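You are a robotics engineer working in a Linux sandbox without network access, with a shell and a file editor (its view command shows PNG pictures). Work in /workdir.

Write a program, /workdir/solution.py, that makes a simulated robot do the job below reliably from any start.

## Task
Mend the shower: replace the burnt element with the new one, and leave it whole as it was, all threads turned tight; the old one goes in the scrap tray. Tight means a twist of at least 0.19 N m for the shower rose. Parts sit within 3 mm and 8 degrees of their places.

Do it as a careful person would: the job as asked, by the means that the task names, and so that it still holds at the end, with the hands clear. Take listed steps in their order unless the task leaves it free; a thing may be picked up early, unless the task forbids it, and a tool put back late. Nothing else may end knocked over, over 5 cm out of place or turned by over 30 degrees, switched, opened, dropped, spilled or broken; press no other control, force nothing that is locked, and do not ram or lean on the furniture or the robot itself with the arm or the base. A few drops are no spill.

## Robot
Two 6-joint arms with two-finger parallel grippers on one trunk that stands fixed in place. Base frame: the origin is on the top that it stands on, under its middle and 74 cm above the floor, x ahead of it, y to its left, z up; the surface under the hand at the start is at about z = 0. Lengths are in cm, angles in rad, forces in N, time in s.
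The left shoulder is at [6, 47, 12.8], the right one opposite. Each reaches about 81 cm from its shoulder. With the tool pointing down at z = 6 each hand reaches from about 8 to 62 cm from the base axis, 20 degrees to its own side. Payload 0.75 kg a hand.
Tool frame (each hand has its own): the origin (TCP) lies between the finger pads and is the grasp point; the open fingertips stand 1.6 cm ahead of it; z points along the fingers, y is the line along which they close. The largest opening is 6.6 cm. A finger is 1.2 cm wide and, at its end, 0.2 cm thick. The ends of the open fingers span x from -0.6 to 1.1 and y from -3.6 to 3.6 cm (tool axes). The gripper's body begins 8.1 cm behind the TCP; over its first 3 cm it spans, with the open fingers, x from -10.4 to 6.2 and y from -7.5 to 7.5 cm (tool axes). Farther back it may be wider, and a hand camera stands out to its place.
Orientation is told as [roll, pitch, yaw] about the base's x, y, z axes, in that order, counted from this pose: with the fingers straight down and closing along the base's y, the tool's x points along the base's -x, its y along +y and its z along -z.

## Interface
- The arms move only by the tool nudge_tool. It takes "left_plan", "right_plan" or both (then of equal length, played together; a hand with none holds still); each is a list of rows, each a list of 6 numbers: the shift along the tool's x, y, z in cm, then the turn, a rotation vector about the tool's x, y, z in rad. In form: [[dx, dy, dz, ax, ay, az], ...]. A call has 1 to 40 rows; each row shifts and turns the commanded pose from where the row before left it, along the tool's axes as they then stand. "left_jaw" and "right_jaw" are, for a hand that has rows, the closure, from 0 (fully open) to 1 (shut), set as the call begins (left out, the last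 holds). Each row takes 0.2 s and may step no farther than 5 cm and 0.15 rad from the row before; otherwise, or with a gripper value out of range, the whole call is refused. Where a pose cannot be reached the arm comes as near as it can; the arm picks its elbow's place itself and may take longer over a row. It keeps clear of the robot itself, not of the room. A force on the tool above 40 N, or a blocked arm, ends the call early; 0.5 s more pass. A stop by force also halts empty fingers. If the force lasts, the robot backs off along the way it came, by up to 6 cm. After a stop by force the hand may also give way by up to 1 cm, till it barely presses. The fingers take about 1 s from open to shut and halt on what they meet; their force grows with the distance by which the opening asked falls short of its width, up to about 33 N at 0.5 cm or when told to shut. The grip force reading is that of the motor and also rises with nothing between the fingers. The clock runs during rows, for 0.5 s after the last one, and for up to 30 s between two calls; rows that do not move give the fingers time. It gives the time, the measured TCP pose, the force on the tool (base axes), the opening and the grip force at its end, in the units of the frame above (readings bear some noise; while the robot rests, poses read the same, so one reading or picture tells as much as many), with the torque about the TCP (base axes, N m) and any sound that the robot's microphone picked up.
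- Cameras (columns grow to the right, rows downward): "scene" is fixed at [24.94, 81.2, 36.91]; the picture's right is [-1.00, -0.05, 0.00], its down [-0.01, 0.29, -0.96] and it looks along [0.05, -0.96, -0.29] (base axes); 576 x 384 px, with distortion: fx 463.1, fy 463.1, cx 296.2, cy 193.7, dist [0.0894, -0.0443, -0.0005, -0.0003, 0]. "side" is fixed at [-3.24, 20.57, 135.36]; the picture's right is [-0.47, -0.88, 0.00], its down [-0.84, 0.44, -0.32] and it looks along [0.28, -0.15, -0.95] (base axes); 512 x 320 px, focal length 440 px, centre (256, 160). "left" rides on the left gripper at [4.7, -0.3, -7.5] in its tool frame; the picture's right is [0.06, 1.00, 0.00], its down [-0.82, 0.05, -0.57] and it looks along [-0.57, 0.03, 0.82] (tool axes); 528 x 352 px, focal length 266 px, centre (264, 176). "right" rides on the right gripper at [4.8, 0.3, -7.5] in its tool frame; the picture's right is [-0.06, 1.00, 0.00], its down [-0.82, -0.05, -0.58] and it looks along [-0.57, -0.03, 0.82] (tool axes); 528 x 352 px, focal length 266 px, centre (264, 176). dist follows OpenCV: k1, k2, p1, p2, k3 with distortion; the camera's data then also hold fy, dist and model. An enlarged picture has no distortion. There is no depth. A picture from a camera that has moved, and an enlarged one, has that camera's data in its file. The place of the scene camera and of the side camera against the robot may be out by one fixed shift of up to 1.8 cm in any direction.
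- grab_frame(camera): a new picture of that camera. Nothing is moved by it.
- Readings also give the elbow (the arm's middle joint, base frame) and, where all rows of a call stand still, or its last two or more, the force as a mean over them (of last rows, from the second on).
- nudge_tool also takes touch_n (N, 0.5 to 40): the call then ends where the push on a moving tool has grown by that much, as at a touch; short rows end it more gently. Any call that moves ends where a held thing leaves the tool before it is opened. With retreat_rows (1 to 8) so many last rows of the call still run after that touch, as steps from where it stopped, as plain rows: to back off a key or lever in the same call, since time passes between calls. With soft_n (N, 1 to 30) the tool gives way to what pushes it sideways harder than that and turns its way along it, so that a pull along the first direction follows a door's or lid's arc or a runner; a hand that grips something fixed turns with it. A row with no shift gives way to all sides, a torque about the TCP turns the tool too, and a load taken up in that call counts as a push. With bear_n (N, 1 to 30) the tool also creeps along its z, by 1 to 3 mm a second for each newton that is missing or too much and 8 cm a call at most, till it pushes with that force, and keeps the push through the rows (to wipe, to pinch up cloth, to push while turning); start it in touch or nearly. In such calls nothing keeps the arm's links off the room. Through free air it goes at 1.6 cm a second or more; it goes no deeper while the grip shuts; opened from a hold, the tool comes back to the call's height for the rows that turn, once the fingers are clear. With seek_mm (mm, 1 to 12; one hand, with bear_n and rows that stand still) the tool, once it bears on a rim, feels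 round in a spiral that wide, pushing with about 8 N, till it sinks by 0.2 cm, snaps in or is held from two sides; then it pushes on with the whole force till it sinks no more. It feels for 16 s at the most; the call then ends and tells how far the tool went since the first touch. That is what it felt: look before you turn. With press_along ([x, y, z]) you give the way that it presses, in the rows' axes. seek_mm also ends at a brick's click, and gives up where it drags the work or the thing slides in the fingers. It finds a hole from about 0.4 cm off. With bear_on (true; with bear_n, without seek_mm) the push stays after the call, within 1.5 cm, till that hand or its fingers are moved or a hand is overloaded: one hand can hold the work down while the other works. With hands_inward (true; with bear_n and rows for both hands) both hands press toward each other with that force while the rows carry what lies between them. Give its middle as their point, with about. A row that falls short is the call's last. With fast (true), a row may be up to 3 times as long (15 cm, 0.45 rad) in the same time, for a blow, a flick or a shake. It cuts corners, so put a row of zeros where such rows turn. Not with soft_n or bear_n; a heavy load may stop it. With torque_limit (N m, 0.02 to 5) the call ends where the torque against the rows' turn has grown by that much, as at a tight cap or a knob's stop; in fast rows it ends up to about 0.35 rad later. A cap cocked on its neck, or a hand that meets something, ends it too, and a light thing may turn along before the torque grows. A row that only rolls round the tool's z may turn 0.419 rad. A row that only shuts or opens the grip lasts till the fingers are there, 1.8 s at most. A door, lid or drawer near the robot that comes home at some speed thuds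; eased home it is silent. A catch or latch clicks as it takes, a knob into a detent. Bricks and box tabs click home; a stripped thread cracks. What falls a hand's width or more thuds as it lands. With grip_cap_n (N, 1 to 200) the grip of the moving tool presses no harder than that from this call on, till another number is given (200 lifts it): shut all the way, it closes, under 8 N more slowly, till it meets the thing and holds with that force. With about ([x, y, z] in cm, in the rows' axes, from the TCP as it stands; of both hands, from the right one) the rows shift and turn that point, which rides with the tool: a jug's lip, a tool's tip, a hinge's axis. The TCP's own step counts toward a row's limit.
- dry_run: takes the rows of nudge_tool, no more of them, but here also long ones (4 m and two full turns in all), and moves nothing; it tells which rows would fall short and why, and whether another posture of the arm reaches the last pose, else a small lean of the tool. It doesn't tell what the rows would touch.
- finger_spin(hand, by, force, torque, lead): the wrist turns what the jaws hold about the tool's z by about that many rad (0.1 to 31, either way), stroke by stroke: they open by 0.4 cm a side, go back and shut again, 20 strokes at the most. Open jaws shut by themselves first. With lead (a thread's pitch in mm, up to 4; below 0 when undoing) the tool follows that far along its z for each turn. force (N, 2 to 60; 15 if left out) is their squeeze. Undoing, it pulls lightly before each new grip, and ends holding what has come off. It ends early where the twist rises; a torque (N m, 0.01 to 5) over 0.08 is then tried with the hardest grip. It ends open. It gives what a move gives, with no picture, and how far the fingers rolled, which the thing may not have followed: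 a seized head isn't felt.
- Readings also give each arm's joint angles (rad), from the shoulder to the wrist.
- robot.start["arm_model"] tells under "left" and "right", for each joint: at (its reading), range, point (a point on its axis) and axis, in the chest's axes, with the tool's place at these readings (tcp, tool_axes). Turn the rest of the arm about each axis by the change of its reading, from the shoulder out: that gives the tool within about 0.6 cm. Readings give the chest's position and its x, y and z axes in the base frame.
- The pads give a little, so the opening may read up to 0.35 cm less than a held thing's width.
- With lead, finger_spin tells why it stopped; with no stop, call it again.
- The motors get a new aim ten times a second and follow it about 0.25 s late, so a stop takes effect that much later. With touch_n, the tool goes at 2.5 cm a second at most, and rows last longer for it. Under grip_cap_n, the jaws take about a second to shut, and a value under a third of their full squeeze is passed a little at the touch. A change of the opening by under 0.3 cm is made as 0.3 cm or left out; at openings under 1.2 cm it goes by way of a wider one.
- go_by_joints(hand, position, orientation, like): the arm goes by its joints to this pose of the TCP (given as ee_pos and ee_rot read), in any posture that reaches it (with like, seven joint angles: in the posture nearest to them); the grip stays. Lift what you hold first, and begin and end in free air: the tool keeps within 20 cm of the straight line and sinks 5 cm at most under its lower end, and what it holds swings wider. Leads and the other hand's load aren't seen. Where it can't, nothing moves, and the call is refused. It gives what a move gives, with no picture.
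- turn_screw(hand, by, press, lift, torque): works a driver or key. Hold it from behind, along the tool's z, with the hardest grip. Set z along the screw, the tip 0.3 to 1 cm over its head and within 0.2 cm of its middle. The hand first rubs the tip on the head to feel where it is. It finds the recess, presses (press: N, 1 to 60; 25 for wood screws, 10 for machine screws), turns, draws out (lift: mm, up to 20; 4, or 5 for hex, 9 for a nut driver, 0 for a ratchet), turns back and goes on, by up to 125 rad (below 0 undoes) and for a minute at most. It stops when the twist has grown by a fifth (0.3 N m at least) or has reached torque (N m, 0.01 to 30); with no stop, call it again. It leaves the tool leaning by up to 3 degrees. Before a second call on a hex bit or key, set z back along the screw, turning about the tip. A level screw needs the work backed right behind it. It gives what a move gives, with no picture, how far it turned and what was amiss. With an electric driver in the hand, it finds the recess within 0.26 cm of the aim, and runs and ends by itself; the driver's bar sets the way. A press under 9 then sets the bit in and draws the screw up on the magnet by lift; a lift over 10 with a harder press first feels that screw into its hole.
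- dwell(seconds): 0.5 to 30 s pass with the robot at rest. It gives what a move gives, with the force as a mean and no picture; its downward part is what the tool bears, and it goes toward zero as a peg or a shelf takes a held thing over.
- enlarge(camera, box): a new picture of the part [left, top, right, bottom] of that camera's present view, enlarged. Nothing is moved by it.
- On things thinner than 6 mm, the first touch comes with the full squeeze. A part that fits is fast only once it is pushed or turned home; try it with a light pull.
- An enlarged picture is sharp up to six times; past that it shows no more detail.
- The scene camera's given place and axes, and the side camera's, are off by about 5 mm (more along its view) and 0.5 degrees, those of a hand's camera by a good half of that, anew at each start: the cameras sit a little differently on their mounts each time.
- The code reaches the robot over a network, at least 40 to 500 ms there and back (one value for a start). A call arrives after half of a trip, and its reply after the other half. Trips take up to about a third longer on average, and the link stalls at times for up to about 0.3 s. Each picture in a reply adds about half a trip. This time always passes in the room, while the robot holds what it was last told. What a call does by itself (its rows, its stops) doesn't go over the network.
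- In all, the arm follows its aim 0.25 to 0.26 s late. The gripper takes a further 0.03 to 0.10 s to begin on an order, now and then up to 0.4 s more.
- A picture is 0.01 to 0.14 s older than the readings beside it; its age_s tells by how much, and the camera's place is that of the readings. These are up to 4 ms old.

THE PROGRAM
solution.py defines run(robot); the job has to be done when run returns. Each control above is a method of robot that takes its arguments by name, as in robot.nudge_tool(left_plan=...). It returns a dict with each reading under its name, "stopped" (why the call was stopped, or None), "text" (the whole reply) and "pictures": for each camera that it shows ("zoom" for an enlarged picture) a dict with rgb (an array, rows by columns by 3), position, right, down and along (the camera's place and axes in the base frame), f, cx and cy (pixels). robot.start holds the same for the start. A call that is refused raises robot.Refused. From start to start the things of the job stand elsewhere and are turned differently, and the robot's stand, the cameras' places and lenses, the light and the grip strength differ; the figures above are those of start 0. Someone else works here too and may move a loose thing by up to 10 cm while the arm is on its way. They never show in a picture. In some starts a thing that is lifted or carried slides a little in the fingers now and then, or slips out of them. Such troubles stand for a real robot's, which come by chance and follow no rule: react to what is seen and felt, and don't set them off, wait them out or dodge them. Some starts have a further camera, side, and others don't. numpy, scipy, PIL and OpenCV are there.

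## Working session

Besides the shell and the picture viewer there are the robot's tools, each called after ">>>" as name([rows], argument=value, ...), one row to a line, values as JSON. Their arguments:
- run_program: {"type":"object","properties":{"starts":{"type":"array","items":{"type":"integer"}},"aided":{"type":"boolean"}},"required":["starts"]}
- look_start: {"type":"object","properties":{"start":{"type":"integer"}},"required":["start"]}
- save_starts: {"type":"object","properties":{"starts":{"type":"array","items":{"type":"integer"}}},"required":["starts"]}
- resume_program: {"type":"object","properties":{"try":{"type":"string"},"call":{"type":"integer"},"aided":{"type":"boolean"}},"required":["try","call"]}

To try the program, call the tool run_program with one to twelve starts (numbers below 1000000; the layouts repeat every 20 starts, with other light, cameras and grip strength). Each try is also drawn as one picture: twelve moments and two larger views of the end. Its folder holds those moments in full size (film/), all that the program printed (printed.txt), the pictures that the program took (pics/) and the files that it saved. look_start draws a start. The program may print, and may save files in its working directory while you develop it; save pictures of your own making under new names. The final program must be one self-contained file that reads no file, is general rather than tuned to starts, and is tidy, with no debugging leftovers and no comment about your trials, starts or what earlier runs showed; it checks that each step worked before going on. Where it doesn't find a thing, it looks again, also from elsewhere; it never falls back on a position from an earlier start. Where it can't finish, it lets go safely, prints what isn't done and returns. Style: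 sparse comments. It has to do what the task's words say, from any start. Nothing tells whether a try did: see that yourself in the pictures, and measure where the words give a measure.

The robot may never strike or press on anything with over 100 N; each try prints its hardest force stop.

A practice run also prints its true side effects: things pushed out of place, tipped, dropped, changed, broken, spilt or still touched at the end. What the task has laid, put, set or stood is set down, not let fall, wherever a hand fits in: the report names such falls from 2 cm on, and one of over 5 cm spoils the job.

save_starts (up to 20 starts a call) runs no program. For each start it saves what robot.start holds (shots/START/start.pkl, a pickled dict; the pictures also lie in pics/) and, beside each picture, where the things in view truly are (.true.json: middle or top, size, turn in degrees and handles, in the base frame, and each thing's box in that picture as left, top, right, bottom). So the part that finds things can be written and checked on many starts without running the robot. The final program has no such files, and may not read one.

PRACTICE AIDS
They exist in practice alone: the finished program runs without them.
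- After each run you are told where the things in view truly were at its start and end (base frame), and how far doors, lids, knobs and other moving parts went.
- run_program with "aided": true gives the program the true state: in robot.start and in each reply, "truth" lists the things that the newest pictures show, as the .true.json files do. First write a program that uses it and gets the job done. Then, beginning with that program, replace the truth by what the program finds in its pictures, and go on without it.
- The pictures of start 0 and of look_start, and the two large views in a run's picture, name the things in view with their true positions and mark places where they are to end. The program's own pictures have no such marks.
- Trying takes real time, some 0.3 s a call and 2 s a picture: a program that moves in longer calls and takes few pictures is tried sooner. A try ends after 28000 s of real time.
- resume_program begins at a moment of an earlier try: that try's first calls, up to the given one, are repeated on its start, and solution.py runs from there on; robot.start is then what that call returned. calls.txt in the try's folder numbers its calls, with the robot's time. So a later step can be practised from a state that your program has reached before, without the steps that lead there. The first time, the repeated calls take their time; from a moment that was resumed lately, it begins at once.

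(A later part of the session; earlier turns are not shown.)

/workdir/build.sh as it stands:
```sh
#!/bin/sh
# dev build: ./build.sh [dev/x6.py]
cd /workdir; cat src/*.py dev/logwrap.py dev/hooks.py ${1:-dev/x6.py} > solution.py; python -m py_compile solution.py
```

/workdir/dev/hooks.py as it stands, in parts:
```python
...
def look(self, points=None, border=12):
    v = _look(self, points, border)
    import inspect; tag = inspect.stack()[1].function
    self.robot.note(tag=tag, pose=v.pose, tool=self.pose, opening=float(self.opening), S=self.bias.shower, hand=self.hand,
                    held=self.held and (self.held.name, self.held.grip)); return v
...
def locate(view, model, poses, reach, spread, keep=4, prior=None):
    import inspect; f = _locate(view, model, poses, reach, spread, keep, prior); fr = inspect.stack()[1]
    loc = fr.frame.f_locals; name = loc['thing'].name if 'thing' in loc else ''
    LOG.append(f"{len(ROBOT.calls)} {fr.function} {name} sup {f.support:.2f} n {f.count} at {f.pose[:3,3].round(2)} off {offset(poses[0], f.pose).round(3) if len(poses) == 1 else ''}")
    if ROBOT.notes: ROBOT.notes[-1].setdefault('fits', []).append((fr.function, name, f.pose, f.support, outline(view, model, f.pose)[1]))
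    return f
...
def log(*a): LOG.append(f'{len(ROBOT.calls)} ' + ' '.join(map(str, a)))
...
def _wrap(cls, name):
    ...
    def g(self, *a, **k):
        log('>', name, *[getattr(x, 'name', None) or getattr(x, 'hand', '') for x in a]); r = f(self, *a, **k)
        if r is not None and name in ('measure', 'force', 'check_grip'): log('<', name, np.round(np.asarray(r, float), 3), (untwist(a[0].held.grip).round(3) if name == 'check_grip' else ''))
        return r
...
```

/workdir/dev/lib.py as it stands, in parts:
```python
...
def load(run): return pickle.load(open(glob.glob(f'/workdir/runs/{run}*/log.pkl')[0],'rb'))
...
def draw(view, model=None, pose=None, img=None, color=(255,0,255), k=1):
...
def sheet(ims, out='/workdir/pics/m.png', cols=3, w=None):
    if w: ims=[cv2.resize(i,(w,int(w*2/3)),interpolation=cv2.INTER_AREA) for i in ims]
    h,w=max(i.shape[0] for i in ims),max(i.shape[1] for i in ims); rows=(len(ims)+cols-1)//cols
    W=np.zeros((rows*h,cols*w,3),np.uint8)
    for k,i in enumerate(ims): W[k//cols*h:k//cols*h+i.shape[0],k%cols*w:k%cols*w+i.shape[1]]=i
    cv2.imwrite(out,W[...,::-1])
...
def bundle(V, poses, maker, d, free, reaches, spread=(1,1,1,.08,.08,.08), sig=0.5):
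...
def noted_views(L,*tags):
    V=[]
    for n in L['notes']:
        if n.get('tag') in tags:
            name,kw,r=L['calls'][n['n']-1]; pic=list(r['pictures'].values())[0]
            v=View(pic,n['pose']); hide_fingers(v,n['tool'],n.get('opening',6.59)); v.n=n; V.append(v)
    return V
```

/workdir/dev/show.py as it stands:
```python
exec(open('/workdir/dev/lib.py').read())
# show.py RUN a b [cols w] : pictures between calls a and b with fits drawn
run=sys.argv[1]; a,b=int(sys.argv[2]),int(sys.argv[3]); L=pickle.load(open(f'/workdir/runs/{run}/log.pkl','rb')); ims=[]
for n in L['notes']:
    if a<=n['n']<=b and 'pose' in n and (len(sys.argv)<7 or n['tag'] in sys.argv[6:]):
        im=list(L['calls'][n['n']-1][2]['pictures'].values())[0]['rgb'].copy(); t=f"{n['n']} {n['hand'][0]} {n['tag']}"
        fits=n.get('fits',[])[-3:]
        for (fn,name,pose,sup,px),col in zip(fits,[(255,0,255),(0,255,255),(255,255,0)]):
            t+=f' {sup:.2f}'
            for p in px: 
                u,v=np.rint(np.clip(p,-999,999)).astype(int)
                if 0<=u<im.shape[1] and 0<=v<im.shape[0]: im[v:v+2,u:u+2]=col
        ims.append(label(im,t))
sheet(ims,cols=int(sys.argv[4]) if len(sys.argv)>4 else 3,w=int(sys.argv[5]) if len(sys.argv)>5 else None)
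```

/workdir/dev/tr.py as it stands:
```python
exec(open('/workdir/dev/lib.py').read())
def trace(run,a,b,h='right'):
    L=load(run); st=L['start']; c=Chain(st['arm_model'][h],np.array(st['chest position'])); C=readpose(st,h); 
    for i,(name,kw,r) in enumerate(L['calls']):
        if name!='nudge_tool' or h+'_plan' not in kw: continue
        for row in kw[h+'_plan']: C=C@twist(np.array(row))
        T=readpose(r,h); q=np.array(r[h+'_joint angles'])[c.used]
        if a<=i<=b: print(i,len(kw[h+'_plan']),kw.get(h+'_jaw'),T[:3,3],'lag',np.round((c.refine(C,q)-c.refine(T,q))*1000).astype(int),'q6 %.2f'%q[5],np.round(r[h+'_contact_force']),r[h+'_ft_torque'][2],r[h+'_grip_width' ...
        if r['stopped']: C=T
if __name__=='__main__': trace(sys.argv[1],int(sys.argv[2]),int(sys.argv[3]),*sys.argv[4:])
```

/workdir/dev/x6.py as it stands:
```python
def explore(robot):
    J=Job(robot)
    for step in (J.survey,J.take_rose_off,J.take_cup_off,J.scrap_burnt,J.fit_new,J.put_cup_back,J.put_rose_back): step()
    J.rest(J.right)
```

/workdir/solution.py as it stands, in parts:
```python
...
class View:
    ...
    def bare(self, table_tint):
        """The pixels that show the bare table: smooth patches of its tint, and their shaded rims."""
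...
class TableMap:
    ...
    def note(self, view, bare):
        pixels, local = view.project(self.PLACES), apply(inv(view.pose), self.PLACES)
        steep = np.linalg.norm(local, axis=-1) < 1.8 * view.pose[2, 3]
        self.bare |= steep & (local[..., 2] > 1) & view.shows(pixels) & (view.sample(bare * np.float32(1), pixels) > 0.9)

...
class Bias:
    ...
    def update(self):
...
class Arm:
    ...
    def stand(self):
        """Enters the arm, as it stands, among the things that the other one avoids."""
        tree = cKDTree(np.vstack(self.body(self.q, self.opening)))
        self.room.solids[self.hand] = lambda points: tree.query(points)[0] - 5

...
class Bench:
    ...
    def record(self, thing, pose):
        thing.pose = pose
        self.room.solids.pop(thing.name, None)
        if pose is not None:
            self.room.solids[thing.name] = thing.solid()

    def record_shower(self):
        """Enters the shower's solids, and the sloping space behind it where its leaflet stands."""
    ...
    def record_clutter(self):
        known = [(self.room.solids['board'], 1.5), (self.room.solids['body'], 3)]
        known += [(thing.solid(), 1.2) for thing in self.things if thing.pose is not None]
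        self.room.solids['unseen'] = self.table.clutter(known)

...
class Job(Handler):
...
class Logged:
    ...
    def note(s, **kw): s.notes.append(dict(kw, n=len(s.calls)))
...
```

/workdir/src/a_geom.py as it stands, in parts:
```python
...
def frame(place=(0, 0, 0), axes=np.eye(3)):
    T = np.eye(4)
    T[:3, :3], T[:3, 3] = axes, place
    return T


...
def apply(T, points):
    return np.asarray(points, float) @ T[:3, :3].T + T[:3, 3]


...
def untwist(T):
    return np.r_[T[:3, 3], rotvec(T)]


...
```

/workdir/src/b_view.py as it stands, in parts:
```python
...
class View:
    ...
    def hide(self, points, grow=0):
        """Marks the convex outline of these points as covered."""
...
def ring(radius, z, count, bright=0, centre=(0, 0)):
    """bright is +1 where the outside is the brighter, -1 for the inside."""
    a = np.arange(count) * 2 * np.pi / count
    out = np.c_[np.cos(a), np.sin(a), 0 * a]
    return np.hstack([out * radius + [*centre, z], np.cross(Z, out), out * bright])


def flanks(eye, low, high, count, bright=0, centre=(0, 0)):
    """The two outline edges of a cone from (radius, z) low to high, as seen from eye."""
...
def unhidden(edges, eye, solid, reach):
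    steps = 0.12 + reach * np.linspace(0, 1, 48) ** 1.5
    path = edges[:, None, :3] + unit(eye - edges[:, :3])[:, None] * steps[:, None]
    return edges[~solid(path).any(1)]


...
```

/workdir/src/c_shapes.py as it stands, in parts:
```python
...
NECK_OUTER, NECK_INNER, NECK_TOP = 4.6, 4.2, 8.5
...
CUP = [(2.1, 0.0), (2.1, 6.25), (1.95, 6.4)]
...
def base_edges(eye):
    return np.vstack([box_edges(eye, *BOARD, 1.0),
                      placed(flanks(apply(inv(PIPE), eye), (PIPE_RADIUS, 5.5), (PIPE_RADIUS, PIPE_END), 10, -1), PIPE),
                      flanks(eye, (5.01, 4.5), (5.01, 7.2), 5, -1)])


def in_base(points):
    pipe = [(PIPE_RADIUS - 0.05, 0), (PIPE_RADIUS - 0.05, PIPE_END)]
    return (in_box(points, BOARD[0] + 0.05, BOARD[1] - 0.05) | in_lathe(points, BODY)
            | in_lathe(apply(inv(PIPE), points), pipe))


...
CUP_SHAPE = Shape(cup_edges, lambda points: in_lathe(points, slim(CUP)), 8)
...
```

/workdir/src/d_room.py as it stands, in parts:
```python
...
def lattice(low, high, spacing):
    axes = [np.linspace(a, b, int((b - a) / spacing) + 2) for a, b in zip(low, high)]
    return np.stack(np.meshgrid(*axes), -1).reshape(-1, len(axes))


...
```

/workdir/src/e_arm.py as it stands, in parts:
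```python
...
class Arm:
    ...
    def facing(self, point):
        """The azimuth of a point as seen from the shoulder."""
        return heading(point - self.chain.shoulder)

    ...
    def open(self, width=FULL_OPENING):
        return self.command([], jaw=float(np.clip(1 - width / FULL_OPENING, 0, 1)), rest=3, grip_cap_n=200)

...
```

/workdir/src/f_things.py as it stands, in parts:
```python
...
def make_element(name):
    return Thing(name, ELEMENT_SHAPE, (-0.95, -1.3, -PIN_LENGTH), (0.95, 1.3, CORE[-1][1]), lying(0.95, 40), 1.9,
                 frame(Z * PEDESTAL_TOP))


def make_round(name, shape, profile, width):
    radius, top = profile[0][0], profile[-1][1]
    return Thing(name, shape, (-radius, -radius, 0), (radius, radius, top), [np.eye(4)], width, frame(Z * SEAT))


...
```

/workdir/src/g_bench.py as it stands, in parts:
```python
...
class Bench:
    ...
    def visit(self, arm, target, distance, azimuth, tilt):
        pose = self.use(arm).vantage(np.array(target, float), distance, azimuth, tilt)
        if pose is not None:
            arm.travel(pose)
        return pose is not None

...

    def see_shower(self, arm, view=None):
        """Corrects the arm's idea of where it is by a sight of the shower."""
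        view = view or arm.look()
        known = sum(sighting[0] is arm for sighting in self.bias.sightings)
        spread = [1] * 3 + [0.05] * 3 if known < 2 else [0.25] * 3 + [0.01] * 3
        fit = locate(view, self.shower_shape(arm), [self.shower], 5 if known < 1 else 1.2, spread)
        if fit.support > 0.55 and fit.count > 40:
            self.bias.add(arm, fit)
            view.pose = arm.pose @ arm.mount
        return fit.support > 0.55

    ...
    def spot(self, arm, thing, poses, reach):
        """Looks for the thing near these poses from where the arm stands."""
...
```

```bash
cd /workdir; mkdir -p keep; cp -r src keep/src_025; python dev/tr.py 025_start0 104 135; python dev/show.py 025_start0 100 165 3
```

```text
104 3 None [ 35.71 -10.78  15.37] lag [-1 12 -6  8 -1 -4] q6 0.04 [-3. -3.  3.] 0.0 6.59  
105 4 None [ 35.93 -10.21  14.1 ] lag [-3 10 -6  8  1 -9] q6 0.04 [-4. -2.  4.] 0.01 6.59  
106 3 None [36.25 -9.83 13.32] lag [ -3   6 -14   5   4  -8] q6 0.04 [-8. -9. -1.] -0.03 6.59  
107 3 None [36.38 -9.7  12.61] lag [ -3   6 -11   9  -4 -12] q6 0.04 [-8. -9.  1.] -0.08 6.59  
108 3 None [36.66 -9.3  12.29] lag [ -1  11 -13   4   1  -4] q6 0.03 [-8. -8.  1.] -0.03 6.59  
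109 3 None [36.65 -9.35 12.25] lag [  5   9 -11  -1   5   2] q6 0.03 [ -8. -12.  -3.] 0.02 6.59  
110 3 None [36.51 -9.29 12.33] lag [  3   9 -11   0   3   2] q6 0.03 [ -7. -12.  -4.] 0.0 6.59  
111 3 None [36.58 -9.33 12.26] lag [-3  7 -1  4 -7 -3] q6 0.04 [-3. -4.  3.] -0.01 6.59  
112 6 1.0 [36.65 -9.27 12.27] lag [-1  6 -1 -1 -3 -1] q6 0.04 [-3. -4.  3.] 0.01 4.03  
113 8 None [36.78 -9.13 12.62] lag [ -3 -21 -13   6  -9 -10] q6 0.05 [-2. -3. -6.] -0.03 4.02 pop 
114 4 None [37.2  -8.66 13.34] lag [ -3 -27  -7   2  -8  -6] q6 0.04 [ 4.  6. -4.] -0.07 4.0  
115 3 None [37.29 -8.57 14.6 ] lag [ -3 -24 -15  11   7  -8] q6 0.04 [-1.  0. -9.] 0.08 4.0 pop 
116 3 None [37.07 -8.81 15.46] lag [ -2 -21 -17   4   6  -3] q6 0.03 [ -1.   0. -10.] 0.08 4.0  
117 3 None [37.05 -8.92 16.05] lag [  2 -20 -18  -2   8   3] q6 0.03 [ 1.  0. -9.] 0.02 4.0  
118 3 None [36.96 -9.09 17.17] lag [  1 -21 -16   2   3  -5] q6 0.04 [ 2. -0. -9.] 0.02 4.0  
119 3 None [36.93 -9.09 17.9 ] lag [ -3 -21 -12   7   2  -9] q6 0.04 [-3. -2. -9.] 0.04 4.0  
120 3 None [36.89 -9.11 18.79] lag [ -5 -26 -13   7   8 -12] q6 0.04 [-0. -0. -9.] 0.03 4.0  
121 3 None [36.87 -9.24 19.76] lag [ -7 -27  -7   9   0 -11] q6 0.03 [-1.  0. -9.] -0.01 4.0  
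123 17 None [ 28.92 -42.3    6.97] lag [  4  10  -7 -19   0  15] q6 -1.46 [ 1. -1.  7.] 0.21 4.0  
125 3 None [ 28.89 -42.25   6.15] lag [  3  10  -9 -23   6  21] q6 -1.49 [ 1. -2.  8.] 0.24 4.0  
126 3 None [ 28.83 -42.17   5.53] lag [ -1  11  -2 -17   0  12] q6 -1.50 [ 1. -2.  8.] 0.12 4.0  
127 3 None [ 28.77 -42.21   4.71] lag [ -4   4   4 -16  -5  13] q6 -1.53 [-1. -2. 10.] 0.24 4.0  
128 3 None [ 28.87 -42.19   4.34] lag [ -5  25   4 -25   1   5] q6 -1.56 [-2. -4. 24.] 0.24 3.98  
129 3 0.13636363636363624 [ 28.51 -42.17   3.71] lag [ -3   2  -1 -27   2  16] q6 -1.57 [1. 1. 4.] -0.07 5.68  
130 3 None [ 28.16 -42.68   4.68] lag [ -5 -18 -10 -17   4  14] q6 -1.54 [  1.   3. -12.] -0.21 5.68  
131 3 None [ 27.76 -43.3    5.65] lag [ 11 -17 -13 -27  -1  38] q6 -1.53 [  2.   2. -10.] -0.22 5.68  
132 3 None [ 27.42 -43.53   6.64] lag [ -2 -11 -16 -18   8  16] q6 -1.47 [  2.   2. -11.] -0.21 5.68  
133 3 None [ 27.08 -44.18   7.68] lag [  4 -12 -15 -17   1  12] q6 -1.47 [  2.   2. -11.] -0.21 5.68  
134 3 0.0 [ 27.1  -44.23   7.71] lag [  4 -10 -15 -15   2  11] q6 -1.47 [  3.   1. -10.] -0.19 6.58  
135 10 None [ 24.51 -34.98  22.13] lag [ -4  16 -14  -4   2  -3] q6 0.07 [-6. -7. -8.] 0.07 6.58  
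```

View /workdir/pics/m.png

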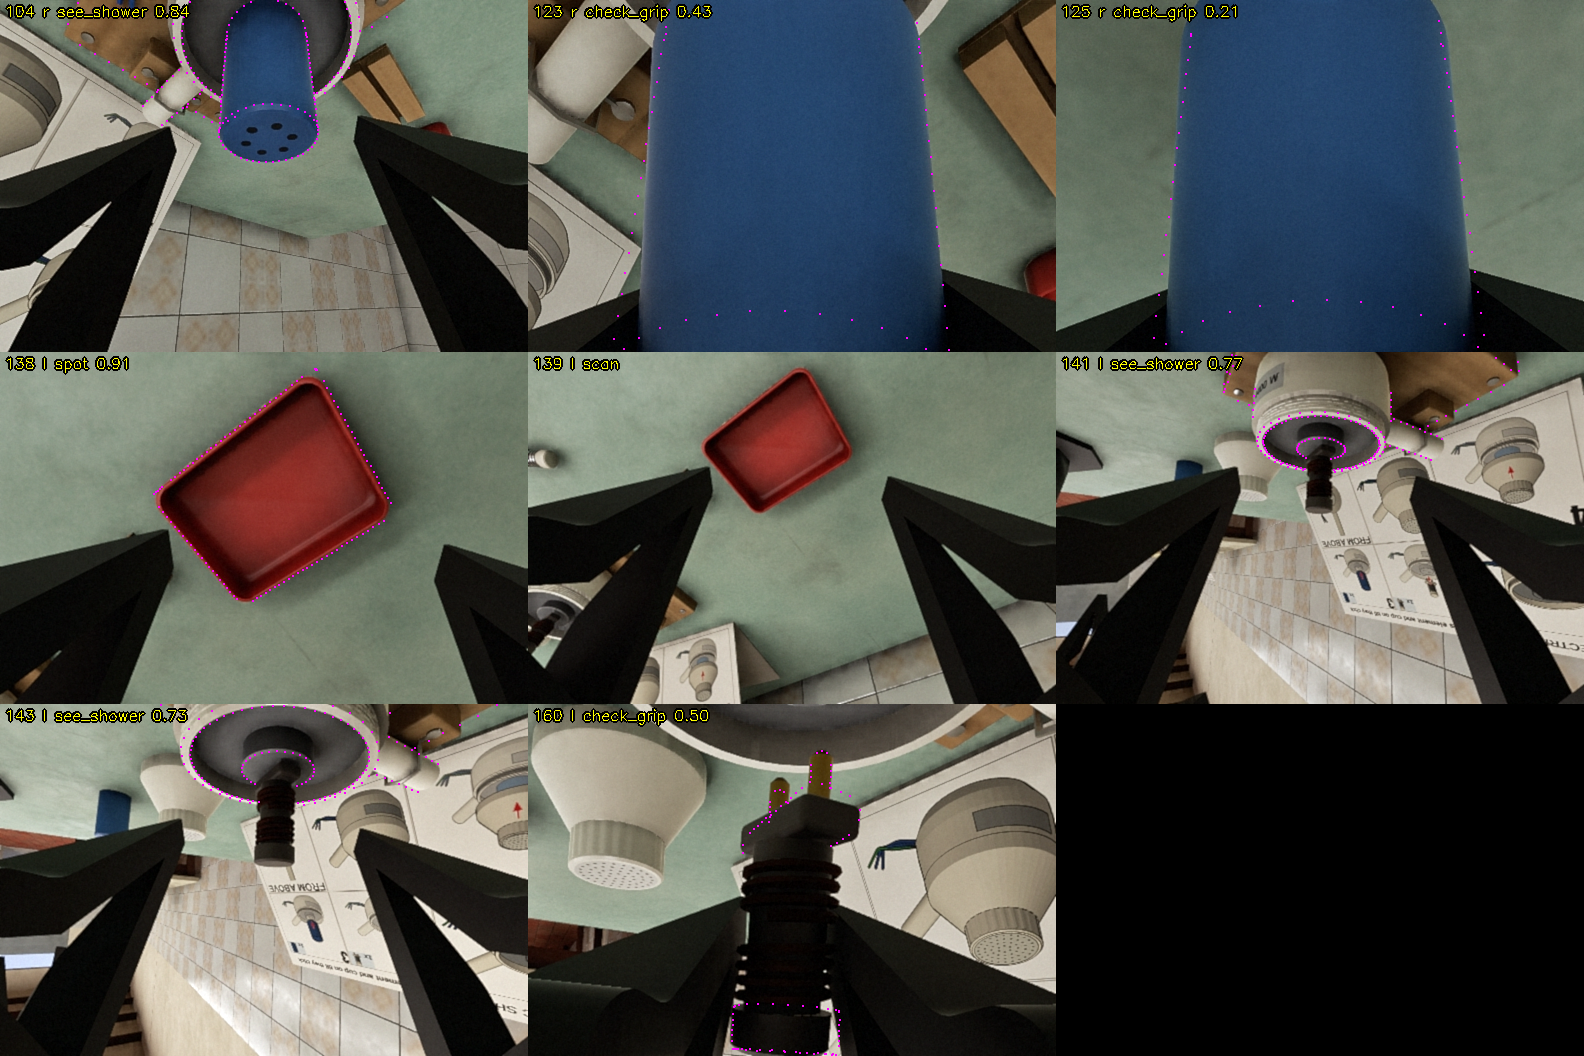

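```bash
cd /workdir; python dev/show.py 025_start0 228 262 3
```

```text
(no output)
```

View /workdir/pics/m.png

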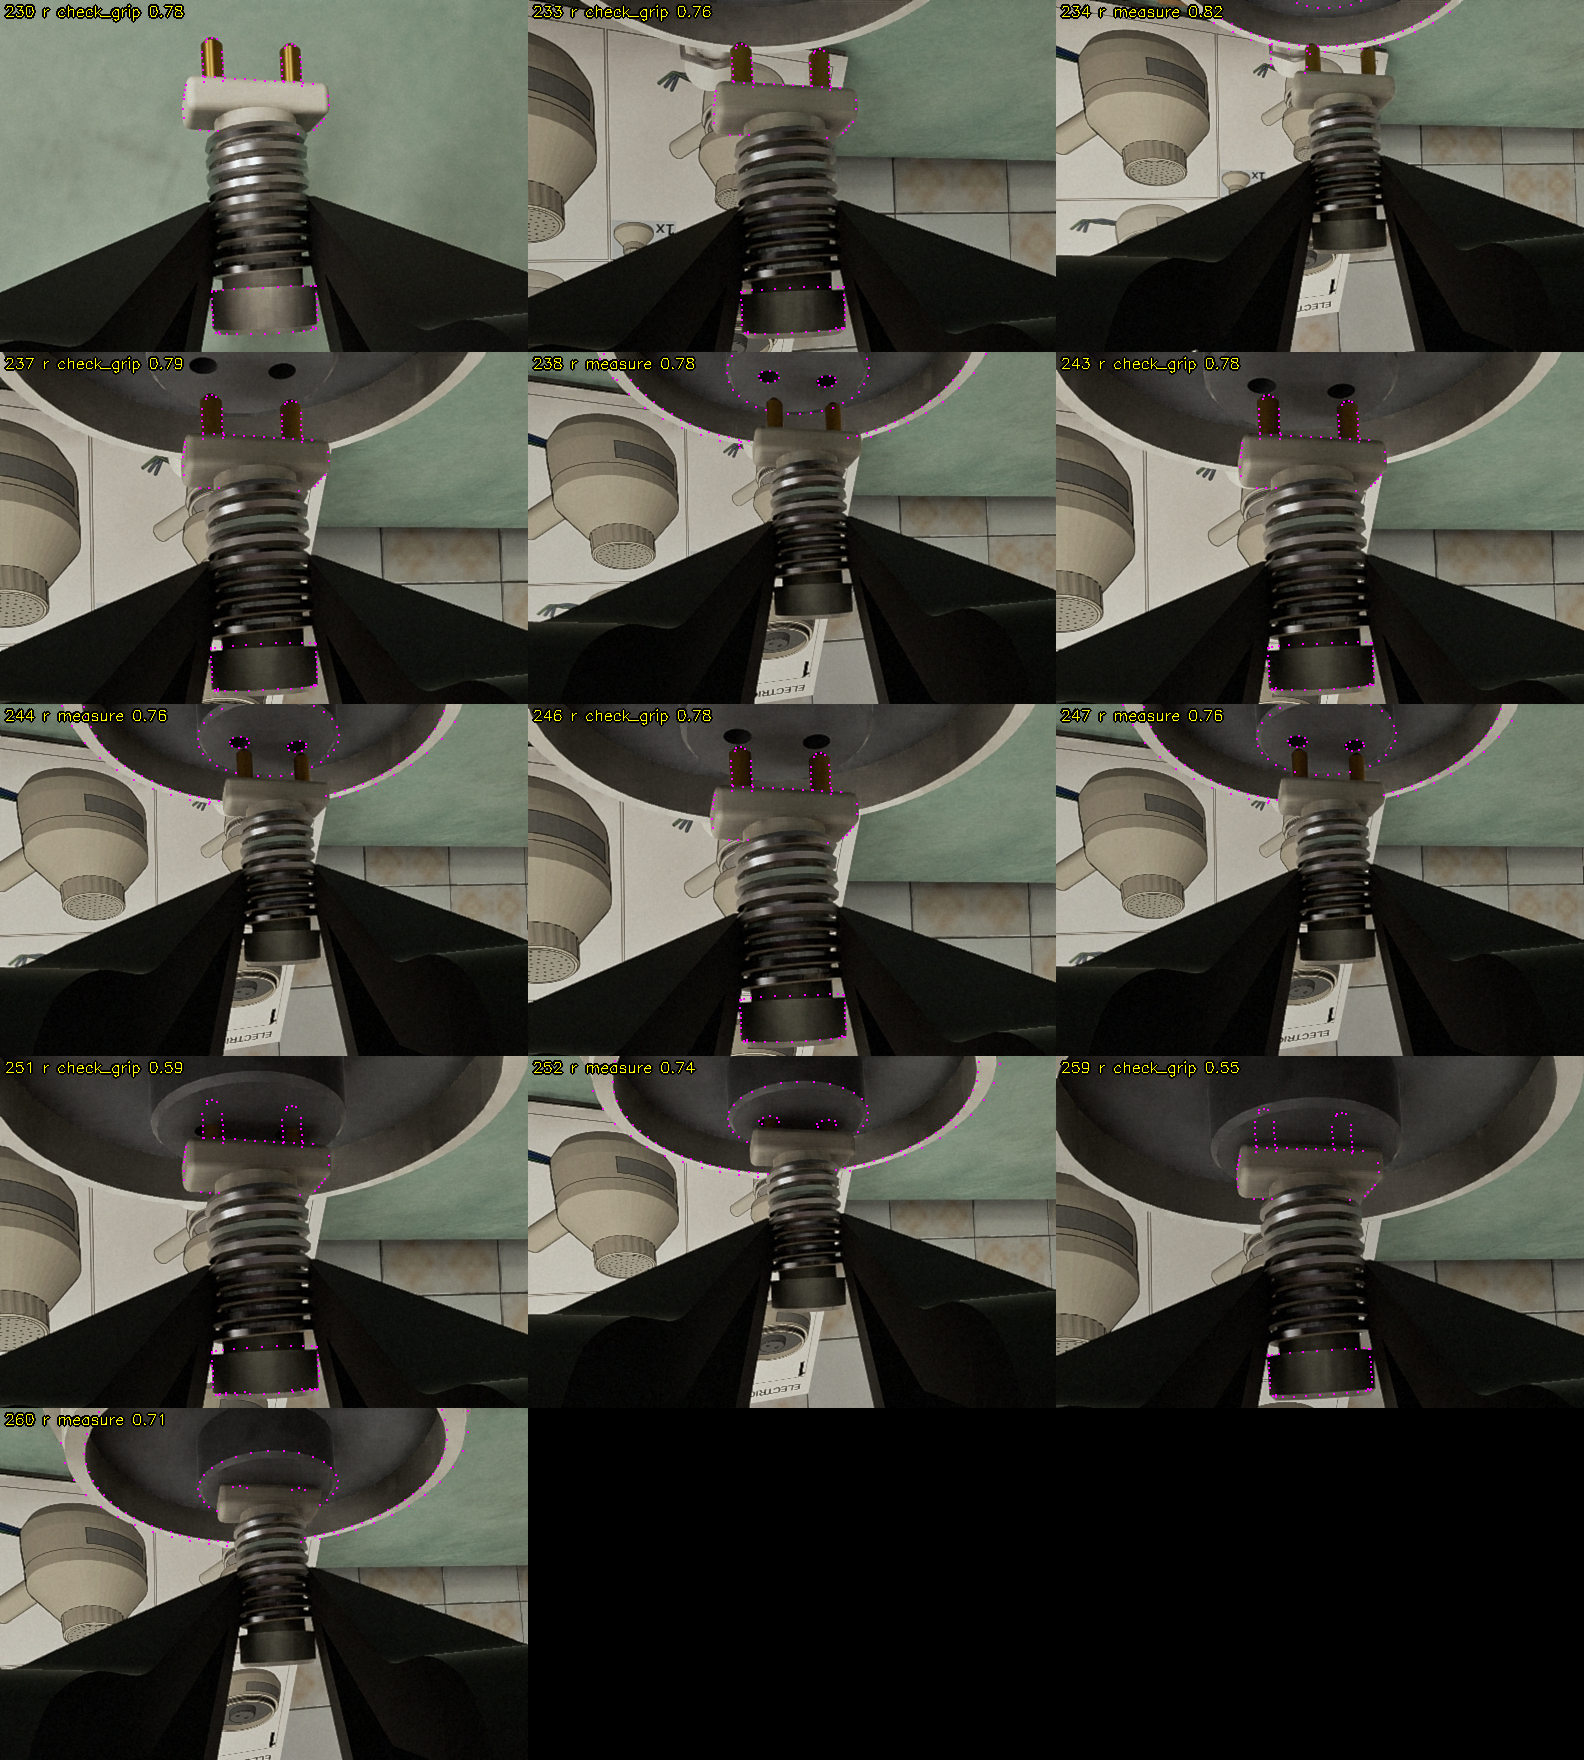

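```bash
cd /workdir; cat dev/e1.py; python - <<'E'
exec(open('/workdir/dev/lib.py').read())
L=load('025')
ims=[]
for n in L['notes']:
    if n['n'] in (141,143,244,260):
        im=list(L['calls'][n['n']-1][2]['pictures'].values())[0]['rgb']
        im=(255*(im/255.)**0.6).astype(np.uint8)
        ims.append(cv2.resize(im[:190,90:470],None,fx=2.2,fy=2.2,interpolation=cv2.INTER_CUBIC))
sheet(ims,cols=2)
E
```

```text
exec(open('/workdir/dev/lib.py').read())
def noted_views(L,tag):
    V=[]
    for n in L['notes']:
        if n.get('tag')==tag:
            name,kw,r=L['calls'][n['n']-1]; pic=list(r['pictures'].values())[0]
            v=View(pic,n['pose']); hide_fingers(v,n['tool'],n.get('opening',6.59)); v.n=n; V.append(v)
    return V
def maker(d):
    def edges(eye):
        P=[]
        for s in (1,-1):
            c=(0,s*d['ps'])
            P+=[flanks(eye,(d['rp'],-d['lp']+.15),(d['rp'],-.08),6,0,c), ring(d['rt'],-d['lp'],6,0,c)]
        P+=[box_edges(eye,(-d['fd'],-d['fw'],0),(d['fd'],d['fw'],d['fh']),.17,d['rho'])]
        P+=[flanks(eye,(d['rc'],d['z0']+.1),(d['rc'],d['z1']-.1),6), ring(d['rc'],d['z0'],24), ring(d['rc']-.03,d['z1'],24)]
        return np.vstack(P)
    def inside(p):
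        return (in_box(p,(-d['fd']+.08,-d['fw']+.08,.08),(d['fd']-.08,d['fw']-.08,d['fh']-.08))|in_lathe(p,[(.65,.5),(.65,.95),(.9,1),(.9,d['z1']-.04)])
          |in_lathe(p,[(.15,-.8),(.15,0)],(0,.8))|in_lathe(p,[(.15,-.8),(.15,0)],(0,-.8)))
    return lambda eye,vis=True: unhidden(edges(eye),eye,inside,4) if vis else edges(eye)
d=dict(ps=.8,rp=.19,rt=.1,lp=.9,fd=.55,fw=1.3,fh=.6,rho=.14,rc=.95,z0=3.75,z1=4.5)
def lying(centre,az):
    z=-level(az); return frame(centre-z*1.8,np.array([Z,np.cross(z,Z),z]).T)
if __name__=='__main__':
    L=load('017'); V=noted_views(L,'el'); E=V[0].n['E']+[-.5,1,0]
    poses=[]
    for v in V:
        f=locate(v,maker(d),[lying(E,a) for a in np.arange(0,6.28,.15)],2,[.5,.5,.5,.1,.1,.2]); poses.append(f.pose); print(f.support,f.count,f.pose[:3,3],f.pose[:3,2],f.pose[:3,1])
    d,poses=bundle(V,poses,maker,d,['ps','rp','lp','fd','fh','rho','rc','z0','z1'],(6,4,3,2,2,2),spread=(1,1,1,.1,.1,.1),sig=.1)
    for p in poses: print(p[:3,3],p[:3,2],p[:3,1])
    sheet([draw(v,maker(d),p) for v,p in zip(V,poses)])
```

View /workdir/pics/m.png

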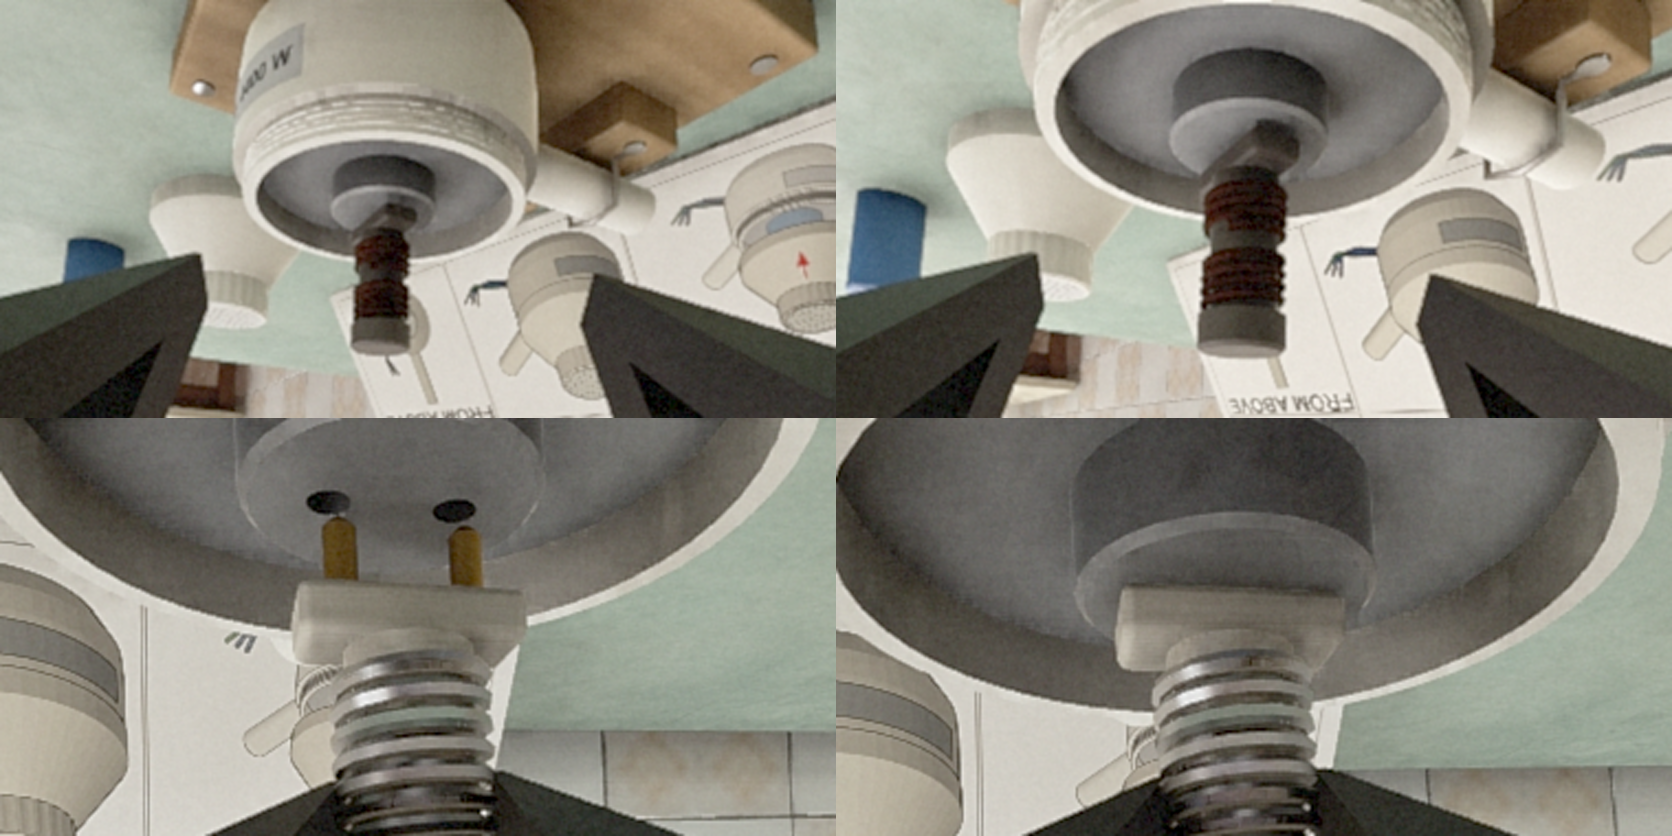

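```bash
cd /workdir; cat > dev/e2.py <<'E'
exec(open('/workdir/dev/lib.py').read())
def maker(d):
    def edges(eye):
        holes=[ring(d['hr'],d['hz'],12,1,(0,s*d['ps'])) for s in (1,-1)]
        return np.vstack([base_edges(eye),ring(d['no'],d['noz'],64,-1),ring(d['ni'],d['nz'],72,1),ring(d['pr'],d['pz'],32,-1),
              flanks(eye,(d['pr'],7.6),(d['pr'],8.4),5,1), ring(d['pr'],d['fz'],32,1)]+holes)
    def inside(p):
        r,z=np.hypot(p[...,0],p[...,1]),p[...,2]
        return in_base(p)|((z>7)&(((r>d['ni']+.04)&(r<d['no']-.04)&(z<d['nz']-.04))|((r<d['pr']-.04)&(z<d['pz']-.04))))
    return lambda eye,vis=True: unhidden(edges(eye),eye,inside,14) if vis else edges(eye)
d=dict(hr=.25,hz=8.6,ps=.755,no=4.5,noz=8.5,ni=4.2,nz=8.5,pr=1.78,pz=8.5,fz=7.5)
def views(run):
    L=load(run); V=[];P=[]
    for v in noted_views(L,'see_shower','measure'):
        n=v.n
        if n['n']<100 or n['n']>320 or not n.get('fits'): continue
        fit=n['fits'][-1]
        if n['held']:
            th={'cup':make_round('cup',CUP_SHAPE,CUP,4.2)}.get(n['held'][0]) or make_element('e')
            pts=lattice(th.low,th.high,9) if not th.round else np.vstack([ring(2.1,z,16)[:,:3] for z in (0,6.4)])
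            v.hide(apply(n['tool']@n['held'][1],pts),3)
        elif n['hand']=='left': v.hide(apply(fit[2]@frame(8.6*Z),lattice((-1,-1.4,0),(1,1.4,4.8),9)),4)
        else: v.hide(apply(fit[2],np.vstack([ring(2.1,z,16)[:,:3] for z in (7.5,13.9)])),3)
        V.append(v);P.append(fit[2])
    return V,P
if __name__=='__main__':
    V,P=views('025')
    d,P=bundle(V,P,maker,d,list(d),(8,6,4,3,2,2,2),spread=(1,1,1,.02,.02,.02),sig=.2)
    for p in P: print(untwist(p))
    sheet([draw(v,maker(d),p) for v,p in zip(V,P)][:12])
E
python dev/e2.py
```

```text
{'hr': 0.214, 'hz': 8.759, 'ps': 0.746, 'no': 4.583, 'noz': 8.656, 'ni': 4.199, 'nz': 8.651, 'pr': 1.729, 'pz': 8.605, 'fz': 7.572} med 0.20562860737265998
[36.317 -9.52   0.117 -0.003  0.005  0.005]
[36.292 -9.648  0.071  0.007  0.009  0.006]
[36.329 -9.506 -0.134  0.002  0.002  0.007]
[36.134 -9.693  0.249 -0.006 -0.011  0.017]
[36.078 -9.623 -0.01  -0.003  0.013  0.007]
[36.148 -9.623 -0.079 -0.002  0.012  0.004]
[36.24  -9.534 -0.112 -0.002  0.01   0.004]
[36.267 -9.542 -0.149 -0.001  0.007  0.004]
[36.309 -9.572 -0.128 -0.002  0.009  0.004]
[36.394 -9.48  -0.062 -0.004  0.004  0.002]
[36.378 -9.523 -0.054  0.009 -0.016  0.005]
[36.31  -9.643 -0.108 -0.006  0.003  0.011]
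[36.305 -9.578 -0.147 -0.004  0.002  0.01 ]
[36.341 -9.599 -0.12  -0.004  0.002  0.009]
[36.299 -9.564 -0.126 -0.005  0.004  0.01 ]
```

View /workdir/pics/m.png

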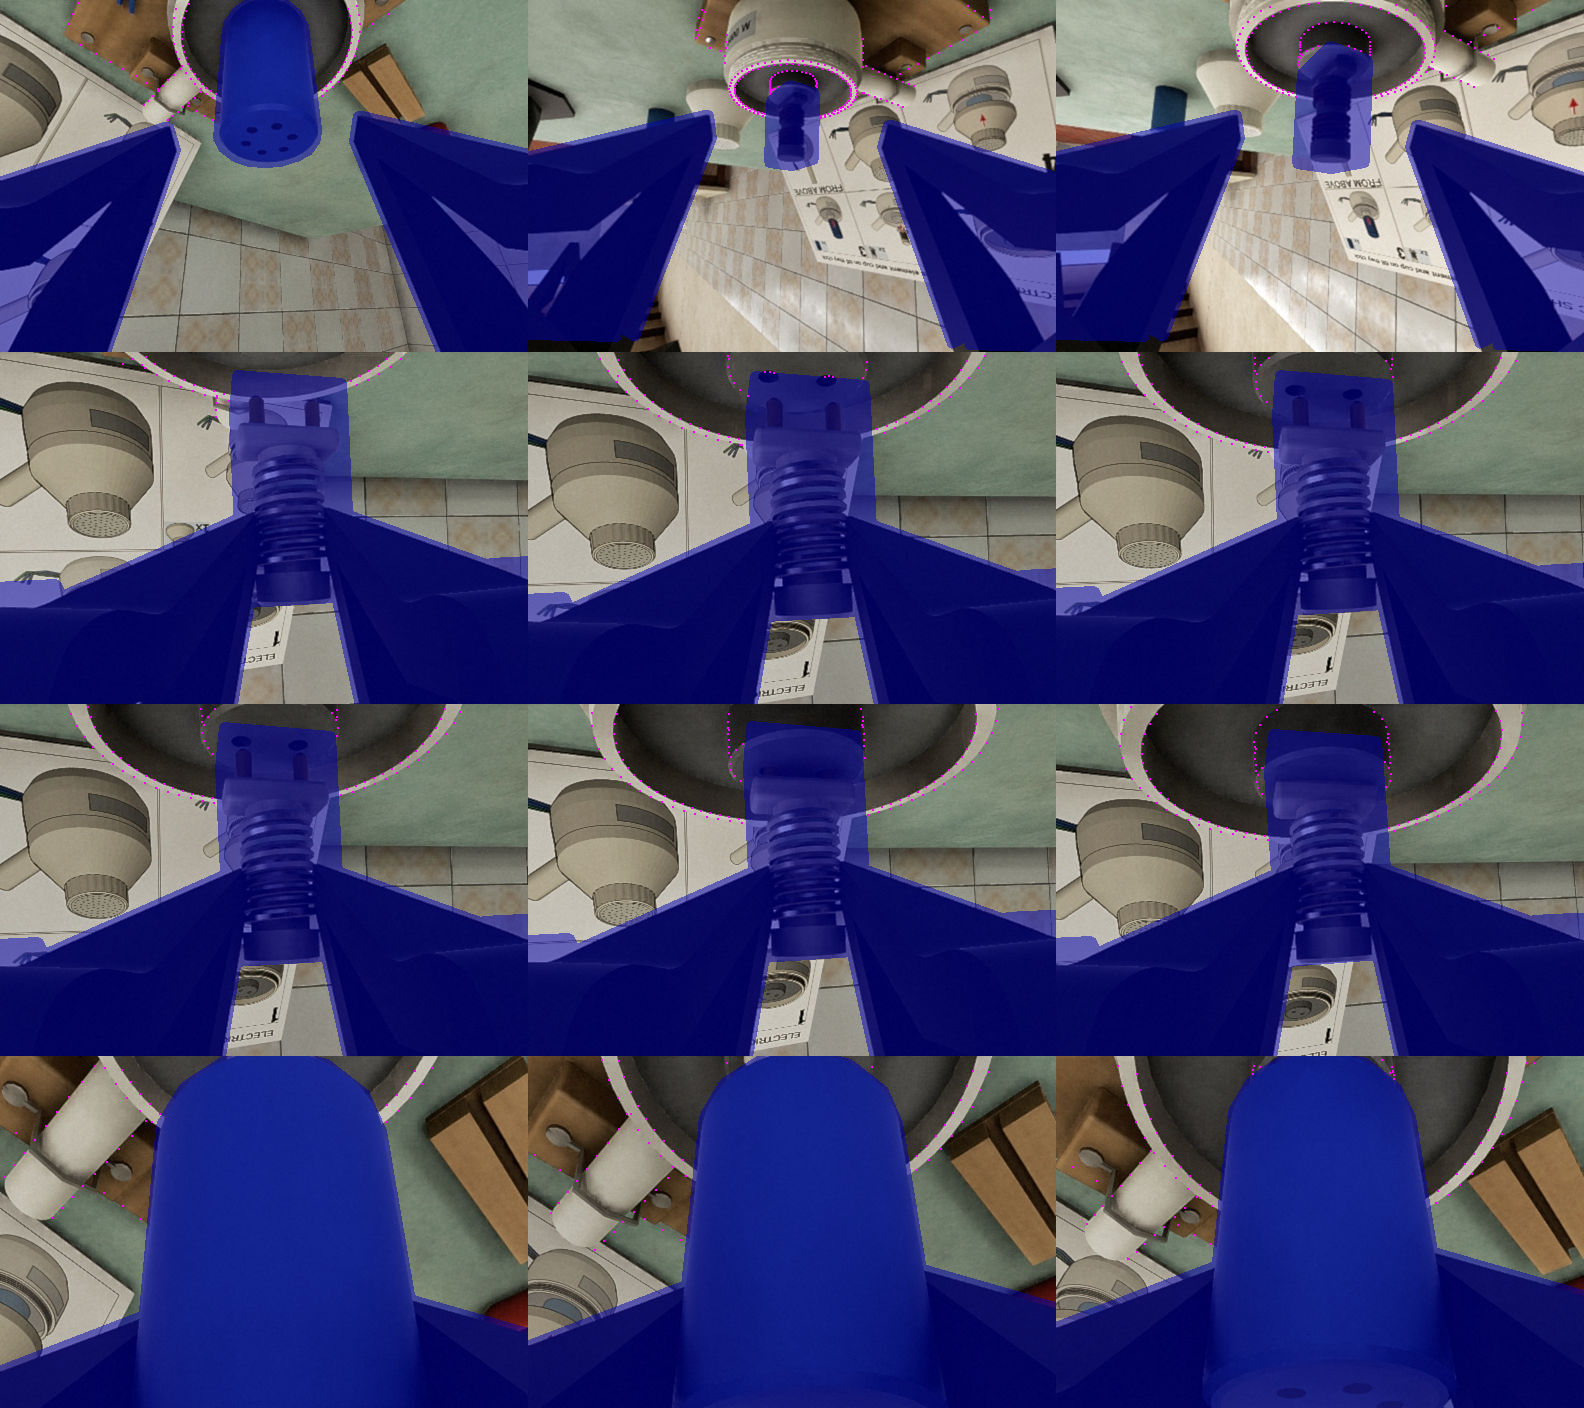

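```bash
cd /workdir; cat >> dev/hooks.py <<'E'

# snapshots: state at each wrapped step, for resume_program
def snapshot(J):
    arms = {a.hand: {k: (v.name if isinstance(v, Thing) else v) for k, v in a.__dict__.items() if k not in ('robot', 'bias', 'room', 'chain', 'reply')} for a in (J.left, J.right)}
    plain = {k: v for k, v in J.__dict__.items() if isinstance(v, (float, int, bool, np.ndarray)) or k == 'blobs'}
    return pickle.dumps(dict(arms=arms, shower=J.bias.shower, sight=[(s[0].hand,) + tuple(s[1:]) for s in J.bias.sightings], plain=plain,
                things={t.name: (t.pose, t.grip) for t in J.things}, seated=[t.name for t in J.seated], busy=J.busy and J.busy.hand, bare=np.packbits(J.table.bare)))
def restored(robot, run, n):
    import glob
    L = pickle.load(open(glob.glob(f'/workdir/runs/{run}*/log.pkl')[0], 'rb')); robot.start = L['start']; robot.calls = L['calls'][:n]
    robot.notes = [x for x in L['notes'] if x['n'] <= n]
    S = pickle.loads([x for x in L['notes'] if x['n'] == n and 'snap' in x][0]['snap']); J = Job(robot); T = {t.name: t for t in J.things}
    for a in (J.left, J.right):
        a.__dict__.update(S['arms'][a.hand]); a.held = T.get(a.held)
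    J.__dict__.update(S['plain']); J.bias.shower = S['shower']; J.bias.sightings = [(getattr(J, s[0]),) + s[1:] for s in S['sight']]; J.bias.update()
    J.seated = [T[k] for k in S['seated']]; J.busy = S['busy'] and getattr(J, S['busy'])
    J.table.bare = np.unpackbits(S['bare'])[:J.table.bare.size].reshape(J.table.bare.shape) > 0
    for k, (pose, grip) in S['things'].items(): J.record(T[k], pose); T[k].grip = grip
    J.record_shower(); J.record_clutter()
    for a in (J.left, J.right):
        if a is not J.busy: a.stand()
    return J
E
python - <<'E'
import re
p='/workdir/dev/hooks.py'; s=open(p).read()
s=s.replace("""        log('>', name,""","""        if name not in ('check_grip', 'measure') and self.bias.shower is not None and not any('snap' in x and x['n'] == len(ROBOT.calls) for x in ROBOT.notes[-4:]): ROBOT.note(snap=snapshot(self), step=name)
        log('>', name,""")
s=s.replace("if ROBOT.notes: ROBOT.notes[-1].setdefault","if ROBOT.notes and 'pose' in ROBOT.notes[-1]: ROBOT.notes[-1].setdefault")
open(p,'w').write(s)
E
cat > dev/replay.py <<'E'
# replay.py RUN : runs the dev build against the logged replies (only while the code makes the same calls), to add snapshots
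import sys,pickle,os,glob
d=glob.glob(f'/workdir/runs/{sys.argv[1]}*')[0]; L=pickle.load(open(d+'/log.pkl','rb'))
class R:
    start=L['start']; k=0
    class Refused(Exception): pass
    def __getattr__(s,name):
        def call(**kw):
            n,kw0,r=L['calls'][R.k]; R.k+=1; assert n==name,(R.k,n,name); return r
        return call
os.makedirs('/tmp/rp',exist_ok=True); os.chdir('/tmp/rp'); G={}; exec(compile(open('/workdir/solution.py').read(),'/workdir/solution.py','exec'),G); G['run'](R())
E
./build.sh; time python dev/replay.py 025 && cp /tmp/rp/log.pkl runs/025_start0/log.pkl; ls -la runs/025_start0/; df -h /workdir | tail -1
```

```text
turned 2.9946181857597387 [-0.16  0.2   0.51]
real 13 s
total 44088
drwxr-xr-x  4 agent agent     4096 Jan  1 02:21 .
drwxr-xr-x 37 agent agent     4096 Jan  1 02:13 ..
-rw-r--r--  1 agent agent     8990 Jan  1  1970 calls.txt
drwxr-xr-x  2 agent agent     4096 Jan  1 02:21 film
-rw-r--r--  1 agent agent  1558807 Jan  1  1970 film.png
-rw-r--r--  1 agent agent 43461112 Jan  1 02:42 log.pkl
drwxr-xr-x  2 agent agent     4096 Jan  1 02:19 pics
-rw-r--r--  1 agent agent       57 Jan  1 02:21 printed.txt
-rw-r--r--  1 agent agent    76926 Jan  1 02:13 solution.py
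-rw-r--r--  1 agent agent     9931 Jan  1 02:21 trace.txt
/dev/vda        252G  2.3G   79G   3% /
real	0m13.695s
user	0m14.080s
sys	0m0.619s
```

```bash
cd /workdir; cat > dev/x7.py <<'E'
def explore(robot):
    J=restored(robot,'025',174); a=J.right; m=apply(J.shower,8.5*Z)
    for swing,tilt,d in [(0,.3,22),(.7,.6,20),(-.7,.6,20),(0,.7,14),(0,1.0,14),(.6,1.0,14),(-.6,1.1,15),(0,.4,13),(1.0,.8,14),(-1,.5,14),(0,1.2,24)]:
        if J.visit(a,m,d,a.facing(m)+swing,tilt):
            J.see_shower(a); J.see_shower(a,a.look(apply(J.shower,ring(4.8,NECK_TOP,16)[:,:3]),4))
    m=apply(J.cup.pose,3*Z)
    for swing,tilt,d in [(0,.3,18),(.7,.7,16),(-.7,.9,16),(0,1.1,16)]:
        if J.visit(a,m,d,a.facing(m)+swing,tilt): J.spot(a,J.cup,[J.cup.pose],1)
E
./build.sh dev/x7.py
```

```text
(no output)
```

>>> resume_program(try="025_start0", call=174, aided=true)

```text
start 0: the program ran to its end; ended at 353 s after 43 calls; force stops 0; side effects: none; picture: runs/026_start0/film.png
truly, at the start (base frame, cm): new element middle [22.0, -1.0, 1.0], turned 143.0 degrees; shower rose middle [36.5, -10.0, 11.1], turned -90.0 degrees; shower scrap top [36.5, 23.0, 0.4], turned -90.0 degrees; slotted block middle [35.0, 7.0, 0.8], turned -90.0 degrees; scrap tray middle [36.5, 23.0, 1.5], turned -90.0 degrees; shower leaflet middle [62.1, -23.1, 13.3], turned -100.0 degrees
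truly, at the end (base frame, cm): new element middle [22.0, -1.0, 1.0], turned 143.0 degrees; heating cup middle [29.3, -42.8, 3.2], turned -95.0 degrees; shower rose middle [36.6, -31.0, 3.6], turned -89.0 degrees; burnt element middle [37.0, 22.3, 1.6], turned 141.0 degrees; shower scrap top [36.5, 23.0, 0.4], turned -90.0 degrees; scrap tray middle [36.5, 23.0, 1.5], turned -90.0 degrees; slotted block middle [35.0, 7.0, 0.8], turned -90.0 degrees; shower leaflet middle [62.1, -23.1, 13.3], turned -100.0 degrees
real 37 s
```

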